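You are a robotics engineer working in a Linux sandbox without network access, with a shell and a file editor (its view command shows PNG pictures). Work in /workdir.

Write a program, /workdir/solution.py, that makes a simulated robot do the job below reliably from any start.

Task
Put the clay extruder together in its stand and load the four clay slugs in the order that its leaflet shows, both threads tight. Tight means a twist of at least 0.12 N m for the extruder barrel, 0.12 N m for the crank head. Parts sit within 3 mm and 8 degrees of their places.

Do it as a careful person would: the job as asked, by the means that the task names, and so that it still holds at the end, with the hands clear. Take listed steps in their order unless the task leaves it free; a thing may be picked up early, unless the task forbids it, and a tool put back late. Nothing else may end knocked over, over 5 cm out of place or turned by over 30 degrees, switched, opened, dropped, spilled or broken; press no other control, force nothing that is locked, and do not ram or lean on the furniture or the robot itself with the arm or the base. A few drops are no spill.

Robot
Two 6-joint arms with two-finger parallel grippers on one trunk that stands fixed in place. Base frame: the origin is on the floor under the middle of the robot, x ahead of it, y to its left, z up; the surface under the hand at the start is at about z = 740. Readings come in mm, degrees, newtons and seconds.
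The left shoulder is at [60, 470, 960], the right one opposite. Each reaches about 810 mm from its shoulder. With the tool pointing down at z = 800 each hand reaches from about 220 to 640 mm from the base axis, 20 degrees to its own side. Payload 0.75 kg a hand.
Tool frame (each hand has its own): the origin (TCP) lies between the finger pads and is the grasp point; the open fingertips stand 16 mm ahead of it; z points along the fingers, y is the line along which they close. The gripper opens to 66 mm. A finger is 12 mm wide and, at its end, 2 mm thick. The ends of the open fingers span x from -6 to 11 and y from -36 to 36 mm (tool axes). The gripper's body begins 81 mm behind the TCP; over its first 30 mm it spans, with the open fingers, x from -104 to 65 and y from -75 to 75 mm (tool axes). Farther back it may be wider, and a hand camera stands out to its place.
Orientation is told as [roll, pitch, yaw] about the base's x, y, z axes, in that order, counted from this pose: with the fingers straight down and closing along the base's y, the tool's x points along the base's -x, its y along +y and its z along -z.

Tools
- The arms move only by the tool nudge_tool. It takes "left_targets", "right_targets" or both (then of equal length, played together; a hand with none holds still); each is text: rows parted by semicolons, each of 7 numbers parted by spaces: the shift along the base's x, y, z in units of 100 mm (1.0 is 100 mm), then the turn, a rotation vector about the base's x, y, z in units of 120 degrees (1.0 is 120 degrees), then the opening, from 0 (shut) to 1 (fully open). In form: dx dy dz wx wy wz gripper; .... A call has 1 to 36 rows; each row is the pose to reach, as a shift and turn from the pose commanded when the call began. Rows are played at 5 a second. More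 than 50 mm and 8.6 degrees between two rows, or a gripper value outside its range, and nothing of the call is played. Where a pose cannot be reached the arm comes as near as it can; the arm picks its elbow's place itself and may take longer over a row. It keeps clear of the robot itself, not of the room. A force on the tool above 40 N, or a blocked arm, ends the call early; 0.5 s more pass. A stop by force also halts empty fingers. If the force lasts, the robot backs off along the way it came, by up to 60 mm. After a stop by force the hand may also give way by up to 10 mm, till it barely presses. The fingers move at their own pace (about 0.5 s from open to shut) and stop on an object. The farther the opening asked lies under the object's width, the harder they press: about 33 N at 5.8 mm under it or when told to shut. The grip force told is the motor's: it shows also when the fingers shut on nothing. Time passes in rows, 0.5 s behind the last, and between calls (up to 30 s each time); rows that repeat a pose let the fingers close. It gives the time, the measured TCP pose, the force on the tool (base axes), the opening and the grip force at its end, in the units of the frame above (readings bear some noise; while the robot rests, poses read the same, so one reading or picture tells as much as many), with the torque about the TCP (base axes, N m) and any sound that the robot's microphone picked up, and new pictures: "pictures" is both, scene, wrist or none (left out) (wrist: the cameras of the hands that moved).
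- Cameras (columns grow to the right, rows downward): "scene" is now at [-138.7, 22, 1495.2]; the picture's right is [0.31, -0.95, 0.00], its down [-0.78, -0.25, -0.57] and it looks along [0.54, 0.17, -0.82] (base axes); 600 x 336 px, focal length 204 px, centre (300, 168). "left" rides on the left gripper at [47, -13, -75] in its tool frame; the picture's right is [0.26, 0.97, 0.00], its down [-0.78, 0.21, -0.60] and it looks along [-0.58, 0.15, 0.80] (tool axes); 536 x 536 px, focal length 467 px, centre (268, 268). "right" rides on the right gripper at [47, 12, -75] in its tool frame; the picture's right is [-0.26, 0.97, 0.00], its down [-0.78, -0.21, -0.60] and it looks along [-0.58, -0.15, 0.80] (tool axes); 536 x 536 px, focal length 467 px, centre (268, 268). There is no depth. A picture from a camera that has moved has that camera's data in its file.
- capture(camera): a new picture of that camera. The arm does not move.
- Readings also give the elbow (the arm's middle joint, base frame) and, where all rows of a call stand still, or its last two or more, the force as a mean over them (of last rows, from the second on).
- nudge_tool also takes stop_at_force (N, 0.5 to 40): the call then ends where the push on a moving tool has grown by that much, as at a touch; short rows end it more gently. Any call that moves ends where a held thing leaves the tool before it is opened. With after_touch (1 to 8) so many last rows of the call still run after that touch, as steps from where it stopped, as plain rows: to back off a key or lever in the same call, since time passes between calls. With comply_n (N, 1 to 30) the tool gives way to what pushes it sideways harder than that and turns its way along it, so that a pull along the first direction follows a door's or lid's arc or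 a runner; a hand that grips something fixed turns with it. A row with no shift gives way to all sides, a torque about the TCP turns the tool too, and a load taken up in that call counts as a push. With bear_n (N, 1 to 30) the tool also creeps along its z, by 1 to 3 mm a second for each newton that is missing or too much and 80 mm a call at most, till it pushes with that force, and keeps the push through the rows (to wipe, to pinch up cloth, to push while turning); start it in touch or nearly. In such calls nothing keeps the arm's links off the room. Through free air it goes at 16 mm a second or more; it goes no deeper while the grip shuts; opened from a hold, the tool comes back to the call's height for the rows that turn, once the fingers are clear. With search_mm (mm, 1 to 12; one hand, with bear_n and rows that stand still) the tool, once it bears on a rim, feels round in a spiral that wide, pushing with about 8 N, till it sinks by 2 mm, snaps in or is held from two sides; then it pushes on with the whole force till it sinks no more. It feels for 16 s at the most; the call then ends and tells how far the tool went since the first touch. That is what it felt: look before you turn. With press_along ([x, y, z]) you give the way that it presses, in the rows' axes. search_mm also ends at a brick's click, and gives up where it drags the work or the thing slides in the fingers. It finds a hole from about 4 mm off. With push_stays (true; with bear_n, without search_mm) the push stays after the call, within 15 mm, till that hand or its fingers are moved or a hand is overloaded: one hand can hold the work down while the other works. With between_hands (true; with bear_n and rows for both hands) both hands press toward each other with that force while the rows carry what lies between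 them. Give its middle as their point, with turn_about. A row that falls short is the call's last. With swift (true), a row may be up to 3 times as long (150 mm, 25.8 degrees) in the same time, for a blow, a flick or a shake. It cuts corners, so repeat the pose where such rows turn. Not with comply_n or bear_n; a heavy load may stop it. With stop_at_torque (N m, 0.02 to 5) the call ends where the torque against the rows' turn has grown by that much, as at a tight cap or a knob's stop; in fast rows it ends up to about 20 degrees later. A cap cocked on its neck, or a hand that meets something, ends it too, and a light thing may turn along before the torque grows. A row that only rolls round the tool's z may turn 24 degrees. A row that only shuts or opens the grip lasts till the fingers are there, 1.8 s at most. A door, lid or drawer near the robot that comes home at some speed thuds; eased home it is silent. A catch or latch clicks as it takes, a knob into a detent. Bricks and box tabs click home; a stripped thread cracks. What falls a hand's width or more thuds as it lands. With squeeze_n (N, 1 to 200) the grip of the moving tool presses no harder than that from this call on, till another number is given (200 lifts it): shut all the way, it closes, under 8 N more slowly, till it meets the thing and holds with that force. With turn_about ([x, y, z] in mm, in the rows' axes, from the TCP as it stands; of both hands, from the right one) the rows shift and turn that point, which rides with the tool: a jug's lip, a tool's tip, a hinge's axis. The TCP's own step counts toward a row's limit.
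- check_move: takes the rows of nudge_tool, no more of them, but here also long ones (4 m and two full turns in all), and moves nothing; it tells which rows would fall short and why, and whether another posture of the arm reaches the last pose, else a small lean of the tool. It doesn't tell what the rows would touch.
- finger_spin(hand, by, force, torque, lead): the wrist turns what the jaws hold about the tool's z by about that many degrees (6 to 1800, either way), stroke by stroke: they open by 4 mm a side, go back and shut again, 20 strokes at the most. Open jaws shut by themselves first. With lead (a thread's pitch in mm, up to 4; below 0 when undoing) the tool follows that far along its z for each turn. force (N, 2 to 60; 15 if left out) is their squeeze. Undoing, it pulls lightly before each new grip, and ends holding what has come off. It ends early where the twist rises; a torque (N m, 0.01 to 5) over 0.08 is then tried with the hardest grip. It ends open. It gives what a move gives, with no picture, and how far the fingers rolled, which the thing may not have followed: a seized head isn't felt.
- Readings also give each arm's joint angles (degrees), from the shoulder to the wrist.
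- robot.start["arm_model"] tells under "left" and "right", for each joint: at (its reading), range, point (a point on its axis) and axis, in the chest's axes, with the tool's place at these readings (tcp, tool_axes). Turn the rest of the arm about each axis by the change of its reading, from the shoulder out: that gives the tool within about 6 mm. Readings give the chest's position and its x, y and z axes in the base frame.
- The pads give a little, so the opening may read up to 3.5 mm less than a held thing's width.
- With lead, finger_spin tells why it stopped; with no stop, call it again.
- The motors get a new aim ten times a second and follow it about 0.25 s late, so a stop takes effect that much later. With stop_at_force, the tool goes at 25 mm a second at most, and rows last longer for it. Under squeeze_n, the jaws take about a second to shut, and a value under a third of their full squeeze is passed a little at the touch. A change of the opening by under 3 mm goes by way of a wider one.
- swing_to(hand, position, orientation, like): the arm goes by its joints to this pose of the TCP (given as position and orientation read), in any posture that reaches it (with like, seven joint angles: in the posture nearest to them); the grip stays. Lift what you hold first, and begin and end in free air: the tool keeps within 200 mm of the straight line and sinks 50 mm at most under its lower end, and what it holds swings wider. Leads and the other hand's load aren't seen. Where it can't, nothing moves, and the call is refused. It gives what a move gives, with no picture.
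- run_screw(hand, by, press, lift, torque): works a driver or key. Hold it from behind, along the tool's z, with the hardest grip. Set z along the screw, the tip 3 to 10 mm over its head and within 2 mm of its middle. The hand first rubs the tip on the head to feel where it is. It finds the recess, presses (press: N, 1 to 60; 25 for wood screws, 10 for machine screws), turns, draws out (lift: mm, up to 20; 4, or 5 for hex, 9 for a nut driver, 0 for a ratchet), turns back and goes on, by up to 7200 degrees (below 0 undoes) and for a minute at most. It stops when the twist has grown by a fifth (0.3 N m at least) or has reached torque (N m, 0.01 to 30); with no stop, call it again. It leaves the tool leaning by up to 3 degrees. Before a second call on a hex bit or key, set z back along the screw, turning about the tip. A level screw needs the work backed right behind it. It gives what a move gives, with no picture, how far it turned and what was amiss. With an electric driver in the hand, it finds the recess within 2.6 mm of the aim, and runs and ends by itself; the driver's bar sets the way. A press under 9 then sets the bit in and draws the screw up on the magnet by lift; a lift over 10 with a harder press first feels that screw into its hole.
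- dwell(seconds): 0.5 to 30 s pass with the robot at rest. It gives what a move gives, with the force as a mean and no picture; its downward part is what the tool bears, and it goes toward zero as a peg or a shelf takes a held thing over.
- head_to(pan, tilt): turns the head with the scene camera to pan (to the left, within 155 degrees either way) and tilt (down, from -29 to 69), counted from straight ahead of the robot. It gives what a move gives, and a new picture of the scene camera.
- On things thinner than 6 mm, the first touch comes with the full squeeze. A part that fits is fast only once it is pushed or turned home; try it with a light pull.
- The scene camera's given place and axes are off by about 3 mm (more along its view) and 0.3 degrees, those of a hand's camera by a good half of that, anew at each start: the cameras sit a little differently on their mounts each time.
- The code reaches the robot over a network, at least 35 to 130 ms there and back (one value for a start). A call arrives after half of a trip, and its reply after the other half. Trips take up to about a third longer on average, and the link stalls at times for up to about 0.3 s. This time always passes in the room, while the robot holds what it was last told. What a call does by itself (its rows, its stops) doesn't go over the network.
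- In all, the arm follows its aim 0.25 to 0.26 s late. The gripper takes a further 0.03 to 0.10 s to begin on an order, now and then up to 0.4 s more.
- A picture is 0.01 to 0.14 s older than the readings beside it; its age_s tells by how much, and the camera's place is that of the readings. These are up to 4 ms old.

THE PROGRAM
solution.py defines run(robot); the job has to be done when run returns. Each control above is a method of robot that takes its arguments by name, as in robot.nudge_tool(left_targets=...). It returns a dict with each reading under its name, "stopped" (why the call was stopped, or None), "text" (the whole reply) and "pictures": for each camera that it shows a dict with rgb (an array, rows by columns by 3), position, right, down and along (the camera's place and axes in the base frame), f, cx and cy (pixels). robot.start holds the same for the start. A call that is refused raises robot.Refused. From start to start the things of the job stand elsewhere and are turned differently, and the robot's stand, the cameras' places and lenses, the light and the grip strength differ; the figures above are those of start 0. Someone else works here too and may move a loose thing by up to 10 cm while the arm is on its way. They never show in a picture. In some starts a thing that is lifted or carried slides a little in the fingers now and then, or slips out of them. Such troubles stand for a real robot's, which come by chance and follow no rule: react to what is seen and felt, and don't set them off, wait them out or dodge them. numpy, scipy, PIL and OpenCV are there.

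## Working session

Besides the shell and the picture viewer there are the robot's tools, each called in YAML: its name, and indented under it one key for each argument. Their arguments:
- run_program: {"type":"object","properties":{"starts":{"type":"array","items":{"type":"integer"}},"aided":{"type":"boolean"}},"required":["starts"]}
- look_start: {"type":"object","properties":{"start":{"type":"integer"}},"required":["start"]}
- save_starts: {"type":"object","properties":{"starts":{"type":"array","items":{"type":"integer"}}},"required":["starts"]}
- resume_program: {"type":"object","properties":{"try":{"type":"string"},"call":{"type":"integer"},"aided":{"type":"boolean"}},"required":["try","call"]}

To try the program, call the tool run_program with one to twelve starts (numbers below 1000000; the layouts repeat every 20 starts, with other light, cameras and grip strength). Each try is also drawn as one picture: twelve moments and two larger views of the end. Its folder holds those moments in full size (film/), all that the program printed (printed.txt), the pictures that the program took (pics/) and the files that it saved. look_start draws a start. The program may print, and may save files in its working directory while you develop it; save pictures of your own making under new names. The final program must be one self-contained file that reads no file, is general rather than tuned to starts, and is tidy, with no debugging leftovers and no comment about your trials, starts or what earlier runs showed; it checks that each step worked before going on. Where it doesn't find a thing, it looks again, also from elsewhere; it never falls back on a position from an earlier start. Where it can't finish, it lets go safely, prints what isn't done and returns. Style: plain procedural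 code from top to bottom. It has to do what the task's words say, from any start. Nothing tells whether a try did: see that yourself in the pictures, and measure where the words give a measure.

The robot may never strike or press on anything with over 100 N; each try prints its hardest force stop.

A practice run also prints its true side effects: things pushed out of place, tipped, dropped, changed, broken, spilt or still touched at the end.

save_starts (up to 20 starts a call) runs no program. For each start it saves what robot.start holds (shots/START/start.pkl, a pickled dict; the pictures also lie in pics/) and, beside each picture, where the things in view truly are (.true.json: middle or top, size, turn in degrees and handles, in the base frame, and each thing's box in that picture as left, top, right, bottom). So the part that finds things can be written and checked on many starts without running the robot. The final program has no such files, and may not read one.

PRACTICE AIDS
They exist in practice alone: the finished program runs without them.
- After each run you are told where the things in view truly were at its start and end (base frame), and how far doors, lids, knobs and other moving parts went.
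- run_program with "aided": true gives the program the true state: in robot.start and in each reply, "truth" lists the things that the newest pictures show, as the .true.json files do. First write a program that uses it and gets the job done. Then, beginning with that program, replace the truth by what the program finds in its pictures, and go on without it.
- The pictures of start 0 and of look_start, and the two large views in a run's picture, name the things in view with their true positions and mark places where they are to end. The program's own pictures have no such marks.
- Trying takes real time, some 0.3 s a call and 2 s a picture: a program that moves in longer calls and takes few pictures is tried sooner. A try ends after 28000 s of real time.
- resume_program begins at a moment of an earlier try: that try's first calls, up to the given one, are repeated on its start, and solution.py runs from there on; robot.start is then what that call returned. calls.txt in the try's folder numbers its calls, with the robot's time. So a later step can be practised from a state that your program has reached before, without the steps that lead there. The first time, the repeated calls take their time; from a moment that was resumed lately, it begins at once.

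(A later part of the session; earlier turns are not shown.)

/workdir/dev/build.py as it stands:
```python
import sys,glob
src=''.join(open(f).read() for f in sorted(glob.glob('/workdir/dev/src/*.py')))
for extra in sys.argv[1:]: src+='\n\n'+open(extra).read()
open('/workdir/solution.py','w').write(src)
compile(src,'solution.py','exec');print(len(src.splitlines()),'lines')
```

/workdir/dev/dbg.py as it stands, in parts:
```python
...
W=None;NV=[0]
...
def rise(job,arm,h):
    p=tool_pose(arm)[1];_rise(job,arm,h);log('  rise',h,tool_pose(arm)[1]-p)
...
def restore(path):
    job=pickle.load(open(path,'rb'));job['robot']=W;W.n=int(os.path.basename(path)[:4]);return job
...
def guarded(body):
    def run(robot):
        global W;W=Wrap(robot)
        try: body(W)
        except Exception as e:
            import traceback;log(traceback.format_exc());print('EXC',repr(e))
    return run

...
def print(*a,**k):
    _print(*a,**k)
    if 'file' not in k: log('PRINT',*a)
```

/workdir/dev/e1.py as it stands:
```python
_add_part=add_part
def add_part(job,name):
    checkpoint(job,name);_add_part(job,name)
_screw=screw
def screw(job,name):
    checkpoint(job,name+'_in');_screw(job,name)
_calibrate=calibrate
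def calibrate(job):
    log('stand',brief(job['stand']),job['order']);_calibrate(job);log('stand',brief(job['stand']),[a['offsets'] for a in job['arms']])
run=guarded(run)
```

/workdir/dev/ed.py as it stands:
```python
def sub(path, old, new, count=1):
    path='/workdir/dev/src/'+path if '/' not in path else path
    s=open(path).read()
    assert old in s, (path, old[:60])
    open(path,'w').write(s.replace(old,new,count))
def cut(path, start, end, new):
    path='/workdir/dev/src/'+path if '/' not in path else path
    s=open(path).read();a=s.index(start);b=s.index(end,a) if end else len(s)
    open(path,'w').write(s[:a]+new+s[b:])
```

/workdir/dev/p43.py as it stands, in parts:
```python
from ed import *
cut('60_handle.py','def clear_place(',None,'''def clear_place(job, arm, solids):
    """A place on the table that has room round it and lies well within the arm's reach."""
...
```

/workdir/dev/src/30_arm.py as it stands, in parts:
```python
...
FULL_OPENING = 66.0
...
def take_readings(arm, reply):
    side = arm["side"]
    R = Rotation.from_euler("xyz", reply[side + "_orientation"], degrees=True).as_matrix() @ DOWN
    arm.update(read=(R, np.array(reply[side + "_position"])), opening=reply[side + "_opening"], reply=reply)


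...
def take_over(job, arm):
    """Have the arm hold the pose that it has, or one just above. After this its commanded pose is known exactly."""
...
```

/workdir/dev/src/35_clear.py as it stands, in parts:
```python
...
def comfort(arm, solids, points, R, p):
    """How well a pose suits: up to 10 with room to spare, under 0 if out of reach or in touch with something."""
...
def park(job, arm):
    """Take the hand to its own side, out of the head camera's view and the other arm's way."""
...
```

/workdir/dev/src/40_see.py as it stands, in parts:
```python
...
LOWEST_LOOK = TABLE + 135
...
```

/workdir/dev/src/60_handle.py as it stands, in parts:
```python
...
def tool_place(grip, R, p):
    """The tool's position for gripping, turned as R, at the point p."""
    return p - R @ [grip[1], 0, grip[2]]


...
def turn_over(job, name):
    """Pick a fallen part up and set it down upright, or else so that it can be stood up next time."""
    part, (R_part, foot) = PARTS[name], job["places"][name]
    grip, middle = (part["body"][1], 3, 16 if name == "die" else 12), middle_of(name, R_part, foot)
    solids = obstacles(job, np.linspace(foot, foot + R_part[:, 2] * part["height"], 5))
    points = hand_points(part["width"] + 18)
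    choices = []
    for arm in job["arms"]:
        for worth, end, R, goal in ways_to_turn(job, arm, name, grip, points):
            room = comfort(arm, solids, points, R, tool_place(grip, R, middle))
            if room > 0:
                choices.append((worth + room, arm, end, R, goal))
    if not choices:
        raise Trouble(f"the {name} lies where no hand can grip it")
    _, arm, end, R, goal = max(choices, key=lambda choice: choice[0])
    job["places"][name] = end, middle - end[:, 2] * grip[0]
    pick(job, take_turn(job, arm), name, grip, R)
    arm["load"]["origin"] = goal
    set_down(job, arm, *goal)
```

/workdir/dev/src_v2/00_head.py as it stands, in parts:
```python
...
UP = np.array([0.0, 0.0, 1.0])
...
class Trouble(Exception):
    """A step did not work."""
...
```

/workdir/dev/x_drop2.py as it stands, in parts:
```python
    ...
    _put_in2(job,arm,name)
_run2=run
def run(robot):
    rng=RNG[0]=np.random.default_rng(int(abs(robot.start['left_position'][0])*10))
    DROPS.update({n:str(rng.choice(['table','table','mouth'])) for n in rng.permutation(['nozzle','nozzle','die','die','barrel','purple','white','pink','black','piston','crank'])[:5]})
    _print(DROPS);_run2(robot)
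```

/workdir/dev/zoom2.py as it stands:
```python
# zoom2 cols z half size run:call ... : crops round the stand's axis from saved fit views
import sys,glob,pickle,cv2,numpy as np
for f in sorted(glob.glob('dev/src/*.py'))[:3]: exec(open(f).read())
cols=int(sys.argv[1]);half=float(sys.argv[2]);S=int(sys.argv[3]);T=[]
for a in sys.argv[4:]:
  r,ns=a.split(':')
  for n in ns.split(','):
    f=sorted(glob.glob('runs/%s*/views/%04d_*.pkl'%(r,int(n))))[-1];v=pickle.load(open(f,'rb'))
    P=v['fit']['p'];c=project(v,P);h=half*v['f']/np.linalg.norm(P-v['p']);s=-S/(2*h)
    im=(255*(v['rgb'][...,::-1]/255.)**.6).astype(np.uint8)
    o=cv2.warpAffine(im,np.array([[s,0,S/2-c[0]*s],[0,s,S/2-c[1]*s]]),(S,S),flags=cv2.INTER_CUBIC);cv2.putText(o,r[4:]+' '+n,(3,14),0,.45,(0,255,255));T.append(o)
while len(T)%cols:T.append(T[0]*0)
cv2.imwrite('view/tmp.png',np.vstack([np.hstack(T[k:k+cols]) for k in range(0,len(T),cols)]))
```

```bash
cd /workdir && cat dev/x_ck.py | head -30; ls runs/031_start200/ck runs/031_start204/ck; sed -n '391,394p' runs/031_start200/calls.txt | cut -c1-120
```

```text
CK=[('/workdir/runs/022_start137/ck/0135_barrel.pkl',1),('/workdir/runs/022_start121/ck/0279_white.pkl',0)]
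runs/031_start200/ck:
0027_nozzle.pkl
0095_die.pkl
0120_barrel.pkl
0239_barrel_in.pkl
0378_purple.pkl

runs/031_start204/ck:
0027_nozzle.pkl
0095_die.pkl
0169_barrel.pkl
0195_barrel_in.pkl
0340_purple.pkl
0419_white.pkl
0446_pink.pkl
0473_black.pkl
391 965.0 s nudge_tool
392 966.5 s nudge_tool
393 972.6 s nudge_tool
394 973.3 s nudge_tool
```

```bash
cd /workdir && cat > dev/x_res.py <<'E'
def body(robot):
    job=restore(CKPT);W.n=CALL
    for arm in job['arms']:
        take_readings(arm,robot.start);arm.update(load=None,width=0.0,asked=FULL_OPENING)
    for arm in job['arms']: take_over(job,arm)
    job['fallen'].add(NAME)
    if PUT: job['put_in'].append(NAME);job['working']=job['arms'][PUT-1]
    for arm in job['arms']:
        if arm['read'][1][2]<LOWEST_LOOK: rise(job,arm,70)
    try: add_part(job,NAME)
    except Trouble as e: print('END',e)
    for arm in job['arms']: park(job,arm)
run=guarded(body)
E
echo "CKPT,CALL,NAME,PUT='/workdir/runs/031_start200/ck/0378_purple.pkl',392,'purple',2" > dev/x_cfg.py; python3 dev/build.py dev/dbg.py dev/e1.py dev/x_cfg.py dev/x_res.py
```

```text
1813 lines
```

resume_program:
  try: "031_start200"
  call: 392

```text
start 200: the program ran to its end; ended at 1074 s after 25 calls; force stops 0; side effects: none; picture: runs/032_start200/film.png
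truly, at the start (base frame, mm): extruder nozzle middle [539.0, 13.0, 749.0], turned 169.0 degrees; die disc middle [497.0, -235.0, 757.0], turned -88.0 degrees; purple clay slug middle [379.0, -153.0, 747.0], turned -7.0 degrees; white clay slug middle [370.0, 121.0, 747.0], turned -46.0 degrees; pink clay slug middle [255.0, -65.0, 747.0], turned 174.0 degrees; black clay slug middle [413.0, 156.0, 747.0], turned -100.0 degrees; brass piston middle [269.0, 81.0, 748.0], turned -111.0 degrees; extruder barrel middle [552.0, -161.0, 783.0], turned -97.0 degrees; crank head middle [485.0, 136.0, 779.0], turned 54.0 degrees; label middle [393.0, 323.0, 802.0], turned -90.0 degrees; label stand middle [395.0, 323.0, 771.0], turned -90.0 degrees; extruder stand middle [425.0, -15.0, 765.0], turned -90.0 degrees; die rest middle [497.0, -235.0, 747.0], turned -88.0 degrees; oval teal stone middle [365.0, -335.0, 745.0], turned -90.0 degrees; small daisy stone middle [330.0, -382.0, 745.0], turned -70.0 degrees; pink mailer right inner wall middle [343.0, 413.0, 741.0], turned to -0.0 degrees (shut 90.0, open 0.0)
truly, at the end (base frame, mm): extruder nozzle middle [425.0, -15.0, 791.0], turned 150.0 degrees; die disc middle [426.0, -15.0, 788.0], turned -86.0 degrees; purple clay slug middle [450.0, 35.0, 763.0], turned 36.0 degrees; pink clay slug middle [255.0, -65.0, 747.0], turned 174.0 degrees; black clay slug middle [413.0, 156.0, 747.0], turned -100.0 degrees; brass piston middle [269.0, 81.0, 748.0], turned -111.0 degrees; extruder barrel middle [542.0, -88.0, 754.0], turned -64.0 degrees; crank head middle [485.0, 136.0, 779.0], turned 54.0 degrees; label middle [393.0, 323.0, 802.0], turned -90.0 degrees; brass necklace middle [394.0, -540.0, 753.0], turned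 -90.0 degrees; pink mailer right outer wall middle [343.0, 475.0, 741.0], turned to -0.0 degrees (shut 90.0, open 0.0); pink mailer right wall top middle [343.0, 444.0, 741.0], turned to -0.0 degrees (shut 90.0, open 0.0); pink mailer right inner wall middle [343.0, 413.0, 741.0], turned to -0.0 degrees (shut 90.0, open 0.0); small daisy stone middle [330.0, -382.0, 745.0], turned -70.0 degrees; setting pad middle [395.0, -540.0, 745.0], turned -90.0 degrees; pink mailer right front ear middle [265.0, 484.0, 741.0], turned to -0.0 degrees (shut 90.0, open 0.0)
truly, parts that move: pink mailer right inner wall turns from 90 (shut) to 0 (open) degrees: -0 at the start, -0 to -0 on the way, -0 at the end; pink mailer right outer wall turns from 90 (shut) to 0 (open) degrees: -0 at the start, -0 to -0 on the way, -0 at the end; pink mailer right wall top turns from 90 (shut) to 0 (open) degrees: -0 at the start, -0 to -0 on the way, -0 at the end; pink mailer right front ear turns from 90 (shut) to 0 (open) degrees: -0 at the start, -0 to -0 on the way, -0 at the end; pink mailer right back ear turns from 90 (shut) to 0 (open) degrees: 0 at the start, 0 to 0 on the way, 0 at the end; pink mailer right lid wing turns from 90 (shut) to 0 (open) degrees: 0 at the start, 0 to 0 on the way, 0 at the end
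purple: the extruder doesn't show as it should
purple: the purple doesn't show in the bore
purple: the purple lies where no hand can grip it
purple: the purple lies where no hand can grip it
purple: the purple lies where no hand can grip it
purple: the purple lies where no hand can grip it
END the purple could not be put in its place
```

```bash
cd /workdir && grep -v "share 0\.[0-4].*fallen\|travel" runs/032_start200/log.txt | cut -c1-200 | head -30; ls runs/032_start200/pics | head -5; python3 dev/zoom2.py 3 150 400 032_start200:396
```

```text
 394  967.3 CHECKPOINT purple
 394  967.3 check_inside  right purple
 396  974.1   fit measure_mouth share 0.70 n 682 p [425.  -10.5 874.2] r [0.1 0.6 0.7] sd [0.1 0.1 0.3 0.1 0.  0.1] from [424.6 -10.6 875.5]
 396  974.1   measure_mouth   -> (R[0.1 0.6 0.7] [425.6 -10.6 874.4])
 396  974.1   rings 0.39 332323332111111112223221000000000000000000
 396  974.1   fit fallen purple lean 27 hd 131 share 0.75 n 111 p [427.3 -14.5 868.2] r [-30.2  19.8 145.2] sd [0.1 0.1 0.8 2.  2.  4.8] from [425.6 -10.6 879.4]
 396  974.1 poke  right
 398  983.4   fit measure_mouth share 0.47 n 429 p [422.9 -10.9 875.9] r [ 0.  -0.3  1.3] sd [0.1 0.1 0.4 0.1 0.1 0.2] from [424.6 -10.6 875.5]
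 398  983.4 measure_mouth TROUBLE the extruder doesn't show as it should
 398  983.4 poke TROUBLE the extruder doesn't show as it should
 398  983.4 check_inside TROUBLE the extruder doesn't show as it should
 398  983.4 PRINT purple: the extruder doesn't show as it should
 398  983.4 recover 
 398  983.4 check_inside  right purple
 400  990.8   fit measure_mouth share 0.70 n 691 p [425.2 -10.6 874.5] r [0.  0.7 0.7] sd [0.1 0.1 0.3 0.1 0.  0.1] from [424.6 -10.6 875.5]
 400  990.8   measure_mouth   -> (R[0.  0.7 0.7] [425.9 -10.9 874.2])
 400  990.8   rings 0.42 432222243311111111223332100000000000000000
 400  990.8 check_inside TROUBLE the purple doesn't show in the bore
 400  990.8 PRINT purple: the purple doesn't show in the bore
 400  990.8 recover 
 402  998.0 locate   purple
 402  998.0 look_at  left [464.   34.  747.5] 270 0.00
 404 1004.4   fit fit_part share 0.65 n 54 p [455.1  36.3 741.2] r [ 0. -0. -0.] sd [1.  0.7 2.  0.5 0.5 0. ] from [454.  38. 740.]
 404 1004.4   fit fallen purple lean 93 hd -52 share 0.92 n 42 p [446.7  45.  757.7] r [ 45.1  83.8 -36.2] sd [1.5 1.  3.3 6.3 7.8 2.9] from [454.   38.  749.2]
 404 1004.4   slug_colour   [455.1  36.3 748.7] -> purple
 404 1004.4   slug_colour   [451.3  39.1 757.4] -> purple
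 404 1004.4 turn_over  purple
 404 1004.4 turn_over TROUBLE the purple lies where no hand can grip it
 404 1004.4 PRINT purple: the purple lies where no hand can grip it
 404 1004.4 recover 
448_right.json
448_right.png
450_right.json
450_right.png
452_right.json
```

View /workdir/view/tmp.png

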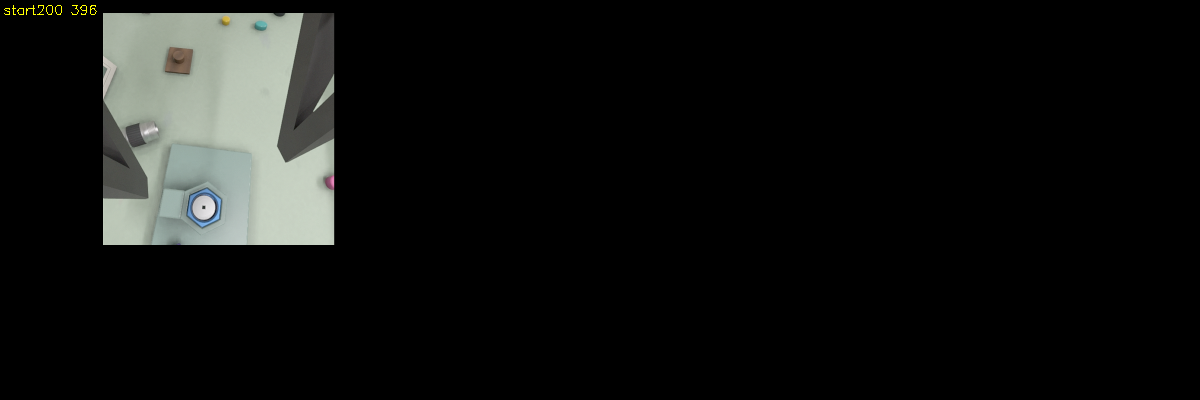

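```bash
cd /workdir/dev && cat > p44.py <<'E'
from ed import *
sub('60_handle.py','''            room = comfort(arm, solids, points, R, tool_place(grip, R, middle))''','''            room = comfort(arm, solids, points, R, tool_place(grip, R, middle + UP * 5))''')
sub('/workdir/dev/x_drop2.py','''DROPS.update({n:str(rng.choice(['table','table','mouth'])) for n in rng.permutation(['nozzle','nozzle','die','die','barrel','purple','white','pink','black','piston','crank'])[:5]})''','''DROPS.update({n:str(rng.choice(['table','mouth','mouth'])) for n in ['nozzle','die','purple','white','pink','black','piston']})''')
sub('/workdir/dev/x_drop2.py','''_run2=run''','''_add2=add_part
def add_part(job,name):
    if name=='crank': raise Trouble('test over')
    _add2(job,name)
_run2=run''')
E
python3 p44.py; cd ..; python3 dev/build.py dev/dbg.py dev/e1.py dev/x_drop2.py
```

```text
1826 lines
```

run_program:
  starts: [205,207,211,215]

```text
start 205: the program ran to its end; ended at 969 s after 294 calls; force stops 0; side effects: none; picture: runs/033_start205/film.png
truly, at the start (base frame, mm): extruder nozzle middle [531.0, 5.0, 749.0], turned 164.0 degrees; die disc middle [336.0, -91.0, 757.0], turned -115.0 degrees; purple clay slug middle [490.0, 170.0, 747.0], turned 75.0 degrees; white clay slug middle [405.0, -122.0, 747.0], turned 29.0 degrees; black clay slug middle [333.0, 157.0, 747.0], turned -120.0 degrees; brass piston middle [518.0, 70.0, 748.0], turned -103.0 degrees; extruder barrel middle [238.0, 74.0, 783.0], turned 2.0 degrees; crank head middle [498.0, -181.0, 779.0], turned 146.0 degrees; die rest middle [336.0, -91.0, 747.0], turned -115.0 degrees; extruder stand middle [425.0, 35.0, 765.0], turned -90.0 degrees; oval teal stone middle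 [365.0, -285.0, 745.0], turned -90.0 degrees; label middle [393.0, 373.0, 802.0], turned -90.0 degrees; round yellow stone middle [430.0, -285.0, 745.0], turned -105.0 degrees; small daisy stone middle [330.0, -332.0, 745.0], turned -70.0 degrees; label stand middle [395.0, 373.0, 771.0], turned -90.0 degrees; purple teardrop stone middle [398.0, -334.0, 745.0], turned -115.0 degrees
truly, at the end (base frame, mm): extruder nozzle middle [425.0, 35.0, 791.0], turned 150.0 degrees; die disc middle [314.0, -84.0, 746.0], turned -120.0 degrees; extruder barrel middle [238.0, 74.0, 783.0], turned 2.0 degrees; crank head middle [498.0, -181.0, 779.0], turned 146.0 degrees; label middle [393.0, 373.0, 802.0], turned -90.0 degrees; brass necklace middle [394.0, -490.0, 753.0], turned -90.0 degrees; pink mailer right inner wall middle [343.0, 463.0, 741.0], turned to -0.0 degrees (shut 90.0, open 0.0); label stand middle [395.0, 373.0, 771.0], turned -90.0 degrees; setting pad middle [395.0, -490.0, 745.0], turned -90.0 degrees; pink mailer right outer wall middle [343.0, 525.0, 741.0], turned to -0.0 degrees (shut 90.0, open 0.0); pink mailer right front ear middle [265.0, 534.0, 741.0], turned to -0.0 degrees (shut 90.0, open 0.0); pink mailer right back ear middle [421.0, 534.0, 741.0], turned to 0.0 degrees (shut 90.0, open 0.0); small daisy stone middle [330.0, -332.0, 745.0], turned -70.0 degrees; purple teardrop stone middle [398.0, -334.0, 745.0], turned -115.0 degrees; pink mailer middle [343.0, 635.0, 741.0], turned -90.0 degrees; pink mailer front wall middle [263.0, 635.0, 741.0], turned to 0.0 degrees (shut 90.0, open 0.0)
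truly, parts that move: pink mailer right inner wall turns from 90 (shut) to 0 (open) degrees: -0 at the start, -0 to -0 on the way, -0 at the end; pink mailer right wall top turns from 90 (shut) to 0 (open) degrees: -0 at the start, -0 to -0 on the way, -0 at the end; pink mailer right outer wall turns from 90 (shut) to 0 (open) degrees: -0 at the start, -0 to -0 on the way, -0 at the end; pink mailer right front ear turns from 90 (shut) to 0 (open) degrees: -0 at the start, -0 to -0 on the way, -0 at the end; pink mailer right back ear turns from 90 (shut) to 0 (open) degrees: 0 at the start, 0 to 0 on the way, 0 at the end; pink mailer right lid wing turns from 90 (shut) to 0 (open) degrees: 0 at the start, 0 to 0 on the way, 0 at the end; pink mailer front wall turns from 90 (shut) to 0 (open) degrees: 0 at the start, 0 to 0 on the way, 0 at the end
{'nozzle': 'table', 'die': 'table', 'purple': 'mouth', 'white': 'table', 'pink': 'mouth', 'black': 'mouth', 'piston': 'mouth'}
nozzle: dropped on purpose, table
die: dropped on purpose, table
die: the die is no longer where it was
die: the die is no longer where it was
die: the fingers did not close on the die
die: the die is no longer where it was
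die: the die is no longer where it was
Stopped, because the die could not be put in its place. Not done: die, barrel, purple, white, pink, black, piston, crank.

start 207: the program ran to its end; ended at 485 s after 171 calls; force stops 0; side effects: none; picture: runs/033_start207/film.png
truly, at the start (base frame, mm): extruder nozzle middle [298.0, 185.0, 749.0], turned -57.0 degrees; die disc middle [392.0, -37.0, 757.0], turned -73.0 degrees; purple clay slug middle [444.0, 245.0, 747.0], turned 59.0 degrees; white clay slug middle [278.0, 128.0, 747.0], turned 168.0 degrees; pink clay slug middle [453.0, 19.0, 747.0], turned 71.0 degrees; black clay slug middle [559.0, 335.0, 747.0], turned 52.0 degrees; brass piston middle [248.0, 49.0, 748.0], turned 59.0 degrees; extruder barrel middle [489.0, -67.0, 783.0], turned -6.0 degrees; crank head middle [516.0, 269.0, 779.0], turned -70.0 degrees; die rest middle [392.0, -37.0, 747.0], turned -73.0 degrees; extruder stand middle [425.0, 135.0, 765.0], turned -90.0 degrees; label middle [393.0, 473.0, 802.0], turned -90.0 degrees; label stand middle [395.0, 473.0, 771.0], turned -90.0 degrees; round yellow stone middle [430.0, -185.0, 745.0], turned -105.0 degrees; small daisy stone middle [330.0, -232.0, 745.0], turned -70.0 degrees; purple teardrop stone middle [398.0, -234.0, 745.0], turned -115.0 degrees
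truly, at the end (base frame, mm): extruder nozzle middle [425.0, 135.0, 791.0], turned -30.0 degrees; die disc middle [417.0, 143.0, 802.0], turned -44.0 degrees; purple clay slug middle [444.0, 245.0, 747.0], turned 59.0 degrees; white clay slug middle [278.0, 128.0, 747.0], turned 168.0 degrees; black clay slug middle [559.0, 335.0, 747.0], turned 52.0 degrees; brass piston middle [248.0, 49.0, 748.0], turned 59.0 degrees; extruder barrel middle [489.0, -67.0, 783.0], turned -6.0 degrees; crank head middle [516.0, 269.0, 779.0], turned -70.0 degrees; label middle [393.0, 473.0, 802.0], turned -90.0 degrees; label stand middle [395.0, 473.0, 771.0], turned -90.0 degrees; brass necklace middle [394.0, -390.0, 753.0], turned -90.0 degrees; setting pad middle [395.0, -390.0, 745.0], turned -90.0 degrees; pink mailer right inner wall middle [343.0, 563.0, 741.0], turned to -0.0 degrees (shut 90.0, open 0.0); pink mailer right wall top middle [343.0, 594.0, 741.0], turned to -0.0 degrees (shut 90.0, open 0.0); pink mailer right outer wall middle [343.0, 625.0, 741.0], turned to -0.0 degrees (shut 90.0, open 0.0); pink mailer right front ear middle [265.0, 634.0, 741.0], turned to -0.0 degrees (shut 90.0, open 0.0)
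truly, parts that move: pink mailer right inner wall turns from 90 (shut) to 0 (open) degrees: -0 at the start, -0 to -0 on the way, -0 at the end; pink mailer right wall top turns from 90 (shut) to 0 (open) degrees: -0 at the start, -0 to -0 on the way, -0 at the end; pink mailer right outer wall turns from 90 (shut) to 0 (open) degrees: -0 at the start, -0 to -0 on the way, -0 at the end; pink mailer right front ear turns from 90 (shut) to 0 (open) degrees: -0 at the start, -0 to -0 on the way, -0 at the end; pink mailer right back ear turns from 90 (shut) to 0 (open) degrees: 0 at the start, 0 to 0 on the way, 0 at the end
{'nozzle': 'table', 'die': 'mouth', 'purple': 'mouth', 'white': 'table', 'pink': 'table', 'black': 'mouth', 'piston': 'mouth'}
nozzle: dropped on purpose, table
die: dropped on purpose, mouth
die: the die doesn't show in the bore
die: the die is no longer where it was
die: the die lies where no hand can grip it
die: the die lies where no hand can grip it
die: the die lies where no hand can grip it
Stopped, because the die could not be put in its place. Not done: die, barrel, purple, white, pink, black, piston, crank.

start 211: the program ran to its end; ended at 998 s after 275 calls; force stops 0; side effects: none; picture: runs/033_start211/film.png
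truly, at the start (base frame, mm): extruder nozzle middle [492.0, -127.0, 749.0], turned -9.0 degrees; brass piston middle [490.0, -177.0, 748.0], turned -103.0 degrees; extruder barrel middle [417.0, 118.0, 783.0], turned -132.0 degrees; crank head middle [489.0, 43.0, 779.0], turned -140.0 degrees; die rest middle [311.0, -198.0, 747.0], turned -105.0 degrees; extruder stand middle [375.0, -65.0, 765.0], turned -90.0 degrees; label middle [343.0, 273.0, 802.0], turned -90.0 degrees; label stand middle [345.0, 273.0, 771.0], turned -90.0 degrees; extruder leaflet middle [666.0, -114.0, 873.0], turned -96.0 degrees; purple teardrop stone middle [348.0, -434.0, 745.0], turned -115.0 degrees; small daisy stone middle [280.0, -432.0, 745.0], turned -70.0 degrees; pink mailer right inner wall middle [293.0, 363.0, 741.0], turned to -0.0 degrees (shut 90.0, open 0.0); pink mailer right outer wall middle [293.0, 425.0, 741.0], turned to -0.0 degrees (shut 90.0, open 0.0); pink mailer right back ear middle [371.0, 434.0, 741.0], turned to 0.0 degrees (shut 90.0, open 0.0)
truly, at the end (base frame, mm): extruder nozzle middle [378.0, -78.0, 800.0], turned -30.0 degrees; extruder barrel middle [417.0, 118.0, 783.0], turned -132.0 degrees; crank head middle [489.0, 43.0, 779.0], turned -140.0 degrees; purple teardrop stone middle [348.0, -434.0, 745.0], turned -115.0 degrees; pink mailer right back ear middle [371.0, 434.0, 741.0], turned to 0.0 degrees (shut 90.0, open 0.0); small daisy stone middle [280.0, -432.0, 745.0], turned -70.0 degrees; pink mailer right outer wall middle [293.0, 425.0, 741.0], turned to -0.0 degrees (shut 90.0, open 0.0); pink mailer back wall middle [373.0, 535.0, 741.0], turned to -0.0 degrees (shut 90.0, open 0.0); pink mailer middle [293.0, 535.0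, 741.0], turned -90.0 degrees; square pink stone middle [415.0, -432.0, 745.0], turned -80.0 degrees; round yellow stone middle [380.0, -385.0, 745.0], turned -105.0 degrees; brass necklace middle [344.0, -590.0, 753.0], turned -90.0 degrees; label middle [343.0, 273.0, 802.0], turned -90.0 degrees; setting pad middle [345.0, -590.0, 745.0], turned -90.0 degrees; pink mailer right inner wall middle [293.0, 363.0, 741.0], turned to -0.0 degrees (shut 90.0, open 0.0); pink mailer right lid wing middle [453.0, 441.0, 741.0], turned to 0.0 degrees (shut 90.0, open 0.0)
truly, parts that move: pink mailer right inner wall turns from 90 (shut) to 0 (open) degrees: -0 at the start, -0 to -0 on the way, -0 at the end; pink mailer right outer wall turns from 90 (shut) to 0 (open) degrees: -0 at the start, -0 to -0 on the way, -0 at the end; pink mailer right back ear turns from 90 (shut) to 0 (open) degrees: 0 at the start, 0 to 0 on the way, 0 at the end; pink mailer back wall turns from 90 (shut) to 0 (open) degrees: -0 at the start, -0 to -0 on the way, -0 at the end; pink mailer right front ear turns from 90 (shut) to 0 (open) degrees: -0 at the start, -0 to -0 on the way, -0 at the end; pink mailer right lid wing turns from 90 (shut) to 0 (open) degrees: 0 at the start, 0 to 0 on the way, 0 at the end; pink mailer front wall turns from 90 (shut) to 0 (open) degrees: 0 at the start, 0 to 0 on the way, 0 at the end; pink mailer lid turns from 90 (shut) to 0 (open) degrees: -0 at the start, -0 to -0 on the way, -0 at the end
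{'nozzle': 'mouth', 'die': 'mouth', 'purple': 'mouth', 'white': 'table', 'pink': 'table', 'black': 'mouth', 'piston': 'mouth'}
nozzle: dropped on purpose, mouth
nozzle: the nozzle doesn't show in the stand
nozzle: the nozzle was not found
nozzle: the nozzle was not found
nozzle: the nozzle was not found
nozzle: the nozzle was not found
Stopped, because the nozzle could not be put in its place. Not done: nozzle, die, barrel, purple, white, pink, black, piston, crank.

start 215: the program ran to its end; ended at 862 s after 249 calls; force stops 0; side effects: none; picture: runs/033_start215/film.png
truly, at the start (base frame, mm): extruder nozzle middle [273.0, 90.0, 749.0], turned 95.0 degrees; die disc middle [425.0, -325.0, 757.0], turned -115.0 degrees; purple clay slug middle [519.0, -133.0, 747.0], turned 172.0 degrees; white clay slug middle [447.0, -5.0, 747.0], turned 166.0 degrees; black clay slug middle [548.0, -34.0, 747.0], turned -89.0 degrees; brass piston middle [369.0, 78.0, 748.0], turned 47.0 degrees; extruder barrel middle [552.0, -388.0, 783.0], turned -164.0 degrees; crank head middle [439.0, 62.0, 779.0], turned -17.0 degrees; label middle [393.0, 223.0, 802.0], turned -90.0 degrees; label stand middle [395.0, 223.0, 771.0], turned -90.0 degrees; pink mailer right inner wall middle [343.0, 313.0, 741.0], turned to -0.0 degrees (shut 90.0, open 0.0); extruder stand middle [425.0, -115.0, 765.0], turned -90.0 degrees; pink mailer right wall top middle [343.0, 344.0, 741.0], turned to -0.0 degrees (shut 90.0, open 0.0); pink mailer right outer wall middle [343.0, 375.0, 741.0], turned to -0.0 degrees (shut 90.0, open 0.0); die rest middle [425.0, -325.0, 747.0], turned -115.0 degrees; pink mailer right front ear middle [265.0, 384.0, 741.0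], turned to -0.0 degrees (shut 90.0, open 0.0)
truly, at the end (base frame, mm): extruder nozzle middle [424.0, -114.0, 795.0], turned 32.0 degrees; die disc middle [425.0, -325.0, 757.0], turned -115.0 degrees; extruder barrel middle [552.0, -388.0, 783.0], turned -164.0 degrees; crank head middle [439.0, 62.0, 779.0], turned -17.0 degrees; small daisy stone middle [330.0, -482.0, 745.0], turned -70.0 degrees; oval teal stone middle [365.0, -435.0, 745.0], turned -90.0 degrees; pink mailer middle [343.0, 485.0, 741.0], turned -90.0 degrees; purple teardrop stone middle [398.0, -484.0, 745.0], turned -115.0 degrees; pink mailer front wall middle [264.0, 485.0, 741.0], turned to 0.0 degrees (shut 90.0, open 0.0); round yellow stone middle [430.0, -435.0, 745.0], turned -105.0 degrees; pink mailer back wall middle [423.0, 485.0, 741.0], turned to -0.0 degrees (shut 90.0, open 0.0); pink mailer right outer wall middle [343.0, 375.0, 741.0], turned to -0.0 degrees (shut 90.0, open 0.0); pink mailer right front ear middle [265.0, 384.0, 741.0], turned to -0.0 degrees (shut 90.0, open 0.0); pink mailer left outer wall middle [343.0, 595.0, 741.0], turned to -0.0 degrees (shut 90.0, open 0.0); square pink stone middle [465.0, -482.0, 745.0], turned -80.0 degrees; pink mailer right back ear middle [421.0, 384.0, 741.0], turned to 0.0 degrees (shut 90.0, open 0.0)
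truly, parts that move: pink mailer right inner wall turns from 90 (shut) to 0 (open) degrees: -0 at the start, -0 to -0 on the way, -0 at the end; pink mailer right wall top turns from 90 (shut) to 0 (open) degrees: -0 at the start, -0 to -0 on the way, -0 at the end; pink mailer right outer wall turns from 90 (shut) to 0 (open) degrees: -0 at the start, -0 to -0 on the way, -0 at the end; pink mailer right front ear turns from 90 (shut) to 0 (open) degrees: -0 at the start, -0 to -0 on the way, -0 at the end; pink mailer front wall turns from 90 (shut) to 0 (open) degrees: 0 at the start, 0 to 0 on the way, 0 at the end; pink mailer back wall turns from 90 (shut) to 0 (open) degrees: -0 at the start, -0 to -0 on the way, -0 at the end; pink mailer right back ear turns from 90 (shut) to 0 (open) degrees: 0 at the start, 0 to 0 on the way, 0 at the end; pink mailer left outer wall turns from 90 (shut) to 0 (open) degrees: -0 at the start, -0 to -0 on the way, -0 at the end
{'nozzle': 'mouth', 'die': 'table', 'purple': 'mouth', 'white': 'table', 'pink': 'mouth', 'black': 'mouth', 'piston': 'table'}
nozzle: dropped on purpose, mouth
nozzle: the nozzle doesn't show in the stand
nozzle: the nozzle was not found
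nozzle: the nozzle was not found
nozzle: the nozzle was not found
nozzle: the nozzle was not found
Stopped, because the nozzle could not be put in its place. Not done: nozzle, die, barrel, purple, white, pink, black, piston, crank.
```

```bash
cd /workdir && for s in 205 207 211 215; do echo == $s; grep "DROP\|PRINT\|measure_seat share\|fit fallen.*share 0\.[6-9]\|fit_part share 0\.[6-9]\|rings\|fingers 0\|down" runs/033_start$s/log.txt | awk '/DROP/{d++} d>='$([ $s -le 207 ] && echo 2 || echo 1) | cut -c1-150 | head -14; done
```

```text
== 205
  93  240.0 DROP die table [327.1 -85.  830.5]
  93  240.0 PRINT die: dropped on purpose, table
 100  256.9   fit fallen die lean 100 hd 92 share 0.82 n 25 p [440.7 293.9 756.8] r [-77.7  75.5  65.5] sd [4.8 0.8 3.5 2.2 9.8 2.6] from [440.  308. 
 100  256.9   fit fallen die lean 99 hd 92 share 0.85 n 24 p [476.3 293.9 756.6] r [-77.2  75.6  66.1] sd [4.9 0.8 3.4 2.4 9.8 2.6] from [476.  306.  
 102  264.0   fit fallen die lean 95 hd 92 share 0.86 n 26 p [507.6 289.  755.3] r [-74.4  72.3  68.5] sd [3.9 0.6 4.1 1.7 9.9 1.9] from [508.  304.  
 104  270.9   fit fallen die lean 66 hd 25 share 0.62 n 38 p [437.8 379.4 746.7] r [-12.   65.3  25.6] sd [0.6 3.4 4.2 8.1 3.6 4.2] from [444.  386.  
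 106  279.8   fit fit_part share 0.61 n 25 p [569.1 182.  754.4] r [-0. -0.  0.] sd [2.2 3.3 2.1 0.5 0.5 0. ] from [580. 162. 755.]
 106  279.8   fit fallen die lean 74 hd -2 share 0.79 n 30 p [443.6 313.8 747.3] r [ 0.9 73.7 -1.9] sd [1.4 3.7 4.2 9.2 1.4 3.8] from [456.  314.  752
 109  292.5   fit fallen die lean 22 hd 94 share 0.87 n 16 p [398.7 275.1 744.1] r [-18.4  16.1  88.9] sd [2.2 5.  2.6 2.1 5.8 8.5] from [400.  278.  
 109  292.5   fit fallen die lean 23 hd 97 share 0.89 n 15 p [474.2 272.  745.2] r [-20.1  15.9  88.4] sd [2.8 4.7 2.4 2.6 5.9 8.5] from [472.  276.  
 117  320.7   fit fallen die lean 22 hd 94 share 0.86 n 16 p [440.5 272.6 744.6] r [-18.2  15.8  89. ] sd [2.5 5.  2.5 2.3 5.7 8.6] from [440.  276.  
 117  320.7   fit fallen die lean 31 hd 83 share 0.83 n 17 p [483.3 270.6 745.3] r [-25.7  19.7  59.3] sd [2.9 4.8 2.4 2.4 4.5 9.4] from [484.  274.  
 120  333.1   fit fallen die lean 38 hd -1 share 0.72 n 28 p [571.2  59.  748.1] r [ 0.4 38.2 -0.2] sd [3.3 1.5 4.4 6.5 1.7 7.7] from [576.   60.  752
 122  338.1   fit fallen die lean 40 hd -1 share 0.66 n 30 p [570.7  72.8 749.1] r [ 0.5 40.2  0.3] sd [3.3 1.6 4.4 6.7 1.5 7.6] from [576.   74.  752
== 207
  92  243.2 DROP die mouth [417.6 149.6 833.4]
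  92  243.2 PRINT die: dropped on purpose, mouth
  97  252.8   rings 0.35 300000000110000000000000000000000000000000
 100  264.2   fingers 0 -> 0.2 0.1
 106  275.7   down 0:-0.3,0.3,18.6 0:-0.0,0.0,13.1 0:0.1,0.1,6.9 0:0.3,-0.2,3.8 0:0.6,-0.4,0.6
 110  283.4   rings 0.44 410001100000110000000000000000000000000000
 110  283.4 PRINT die: the die doesn't show in the bore
 117  300.6   fit fallen die lean 94 hd 86 share 0.92 n 16 p [514.5 386.7 751.5] r [-69.1  73.7  65. ] sd [ 5.1  0.4  3.5  3.5 10.   3.2] from [516.  
 117  300.6   fit fallen die lean 91 hd 92 share 0.84 n 28 p [262.7 386.8 756.6] r [-70.8  69.1  70.2] sd [ 2.8  0.4  4.8  1.5 10.   1.7] from [260.  
 117  300.6   fit fallen die lean 96 hd 89 share 0.90 n 27 p [292.2 387.6 754.6] r [-72.8  74.2  65.6] sd [3.2 0.3 4.5 1.5 9.9 1.7] from [290.  402.  
 119  314.4 PRINT die: the die is no longer where it was
 126  331.5   fit fallen die lean 95 hd 87 share 0.92 n 15 p [514.8 386.4 752.1] r [-70.5  74.3  64.7] sd [5.  0.5 3.5 3.9 9.9 3.2] from [516.  402.  
 132  350.5   fit fallen die lean 51 hd -1 share 0.60 n 24 p [444.4 453.2 746.2] r [ 0.8 51.2 -0.2] sd [3.4 1.4 4.8 8.7 1.6 5.3] from [454.  448.  752
 139  374.4   fit fit_part share 0.60 n 26 p [619.1 -18.4 755.8] r [ 0.   0.1 -0. ] sd [3.4 1.2 2.2 0.5 0.5 0. ] from [628. -12. 755.]
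== 211
  47  146.6 DROP nozzle mouth [377.8 -77.  832.1]
  47  146.6 PRINT nozzle: dropped on purpose, mouth
  52  155.9   fit measure_seat share 0.79 n 426 p [372.3 -66.  781.8] r [-0.  -0.2 -0.2] sd [0.1 0.1 0.2 0.1 0.1 0.1] from [371.9 -65.2 781.7]
  52  155.9   fit measure_seat share 0.45 n 117 p [372.4 -66.  780.5] r [-0.9  1.1  3.2] sd [0.2 0.2 0.3 0.8 0.7 2.1] from [372.3 -66.  781.8]
  54  161.1   fit measure_seat share 0.70 n 429 p [371.3 -66.1 783.8] r [ 0.   0.3 -0.5] sd [0.1 0.1 0.2 0.1 0.1 0.1] from [371.9 -65.2 781.7]
  54  161.1   fit measure_seat share 0.56 n 118 p [371.4 -66.1 784.6] r [0.6 1.4 2.9] sd [0.2 0.2 0.3 0.6 0.7 2.3] from [371.3 -66.1 783.8]
  56  168.4   fit measure_seat share 0.79 n 470 p [373.6 -67.2 780.4] r [-0.5 -0.6 -0.3] sd [0.1 0.1 0.2 0.1 0.1 0.1] from [371.9 -65.2 781.7]
  56  168.4   fit measure_seat share 0.47 n 122 p [373.6 -67.2 779.9] r [-1.1 -0.7 54.1] sd [0.2 0.2 0.4 0.8 0.8 1.9] from [373.6 -67.2 780.4]
  56  168.4 PRINT nozzle: the nozzle doesn't show in the stand
  81  277.4   fit fit_part share 0.65 n 65 p [ 415.5 -154.9  741. ] r [ 0.   0.1 30.5] sd [1.7 3.1 2.  0.5 0.5 3.3] from [ 418. -158.  740.]
  81  277.4   fit fallen nozzle lean 151 hd 115 share 0.73 n 61 p [ 415.7 -155.4  763.8] r [-117.5  116.1   40.5] sd [2.2 3.9 2.6 2.3 4.2 7.7] from [ 
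  86  294.4   fit fit_part share 0.96 n 27 p [420.5 -15.1 739.1] r [ 0.   0.  10.4] sd [2.2 2.9 2.3 0.5 0.5 5. ] from [430.   2. 740.]
  86  294.4   fit fallen nozzle lean 33 hd 47 share 0.65 n 45 p [421.7 -15.5 744.2] r [-17.2  28.1  30.1] sd [3.1 4.2 3.3 3.8 4.1 8.2] from [424.  -8.
 108  369.3 PRINT nozzle: the nozzle was not found
== 215
  55  161.8 DROP nozzle mouth [ 423.  -110.5  833. ]
  55  161.8 PRINT nozzle: dropped on purpose, mouth
  60  170.6   fit measure_seat share 0.90 n 420 p [ 429.4 -114.5  779.8] r [ 0.4 -0.8 -0. ] sd [0.1 0.1 0.2 0.1 0.1 0.1] from [ 428.  -114.6  781.3]
  60  170.6   fit measure_seat share 0.45 n 118 p [ 429.4 -114.6  781.6] r [ 2.1 -1.6 46.9] sd [0.2 0.2 0.3 0.7 0.9 1.9] from [ 429.4 -114.5  779.8]
  62  175.8   fit measure_seat share 0.78 n 441 p [ 427.2 -114.1  781.8] r [ 0.3 -0.1  0.3] sd [0.1 0.1 0.2 0.1 0.1 0.1] from [ 428.  -114.6  781.3]
  62  175.8   fit measure_seat share 0.47 n 123 p [ 427.3 -114.2  785.2] r [ 2.4  2.4 39.3] sd [0.2 0.2 0.3 0.7 0.7 1.9] from [ 427.2 -114.1  781.8]
  64  182.9   fit measure_seat share 0.77 n 408 p [ 430.4 -117.3  780.6] r [-0.4 -0.6  0.3] sd [0.2 0.1 0.2 0.1 0.1 0.1] from [ 428.  -114.6  781.3]
  64  182.9   fit measure_seat share 0.35 n 115 p [ 430.4 -117.2  780.2] r [-0.2 -0.6 18.7] sd [0.2 0.2 0.3 1.1 1.3 2.5] from [ 430.4 -117.3  780.6]
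  64  182.9 PRINT nozzle: the nozzle doesn't show in the stand
  88  283.4   fit fit_part share 0.73 n 36 p [472.  -60.1 739.2] r [-0.  -0.  -0.2] sd [2.4 2.7 2.3 0.5 0.5 4.3] from [482. -46. 740.]
  88  283.4   fit fallen nozzle lean 40 hd 6 share 0.63 n 49 p [474.2 -55.7 744. ] r [-3.4 40.3  3. ] sd [3.4 4.  3.2 6.1 1.6 7.8] from [478. -50. 756
 110  351.8 PRINT nozzle: the nozzle was not found
 134  450.0   fit fit_part share 0.68 n 36 p [471.5 -59.  739.2] r [-0.  0. 44.] sd [2.4 2.7 2.2 0.5 0.5 5.1] from [482. -46. 740.]
 156  518.7 PRINT nozzle: the nozzle was not found
```

```bash
cd /workdir && grep -n "no longer\|did not close" -B4 runs/033_start205/log.txt | grep "fit fallen\|pick " | cut -c1-170 | head; python3 dev/zoom2.py 4 45 300 033_start207:97,110 033_start211:52,54 033_start215:60,62,64; sed -n 1,30p dev/an40.py
```

```text
305- 173  537.1 pick  right die (2 3 16) R[-178.7    1.3  -19.9]
307- 175  551.2   fit fallen die lean 97 hd 179 share 0.31 n 63 p [ 570.5 -139.4  752.8] r [-134.2    1.2  118.2] sd [0.3 0.3 1.7 8.2 1.  1.3] from [ 570.2 -137.7  752. ]
308: 175  551.2 pick TROUBLE the die is no longer where it was
418- 223  725.9 pick  right die (2 3 16) R[ -5.2 138.   13.2]
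420- 225  733.9   fit fallen die lean 127 hd -175 share 0.38 n 78 p [569.6  11.  749.9] r [158.4   6.4 -79.8] sd [1.4 0.2 0.8 5.3 1.  3.8] from [572.2  10.7 750.7]
421: 225  733.9 pick TROUBLE the die is no longer where it was
467: 250  816.2 pick TROUBLE the fingers did not close on the die
493- 262  852.9 pick  right die (2 3 16) R[179.7  -0.4   8.8]
495- 264  868.5   fit fallen die lean 55 hd -9 share 0.33 n 93 p [ 575.4 -173.2  752. ] r [ 6.3 55.  -5.1] sd [0.3 0.1 1.1 4.9 1.3 3.4] from [ 572.8 -170.8  754.6]
496: 264  868.5 pick TROUBLE the die is no longer where it was
import sys,glob,pickle,cv2,numpy as np
for f in sorted(glob.glob('dev/src/*.py'))[:4]: exec(open(f).read())
def crop(v,P,half,S,tag):
    c=project(v,P);h=half*v['f']/np.linalg.norm(P-v['p']);s=-S/(2*h)
    im=(255*(v['rgb'][...,::-1]/255.)**.7).astype(np.uint8)
    o=cv2.warpAffine(im,np.array([[s,0,S/2-c[0]*s],[0,s,S/2-c[1]*s]]),(S,S),flags=cv2.INTER_CUBIC);cv2.putText(o,tag,(3,12),0,.4,(0,255,255));return o
def sheet(T,cols):
    while len(T)%cols:T.append(T[0]*0)
    cv2.imwrite('view/tmp.png',np.vstack([np.hstack(T[k:k+cols]) for k in range(0,len(T),cols)]))
def drops(*runs):
    for d in sorted(sum([glob.glob('runs/%s*/drops.pkl'%r) for r in runs],[])):
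        for e in pickle.load(open(d,'rb')):
            for v in e['views']+[e['scene']]: v['smooth']=cv2.GaussianBlur(v['rgb'].astype(np.float32),(0,0),0.6)
            e['start']=d.split('/')[1][9:];yield e
if __name__=='__main__':
  T=[]
  for e in drops('029'):
    t=e['truth']
    if e['name'] in('die','piston') or e['name']=='nozzle' and t['tilt']:
        P=np.array(t['centre'])
        T+=[crop(e['scene'],P,60,170,'%s %s %d'%(e['start'],e['name'],t['tilt']))]+[crop(v,P,35,170,'') for v in e['views']]
  sheet(T,8)
```

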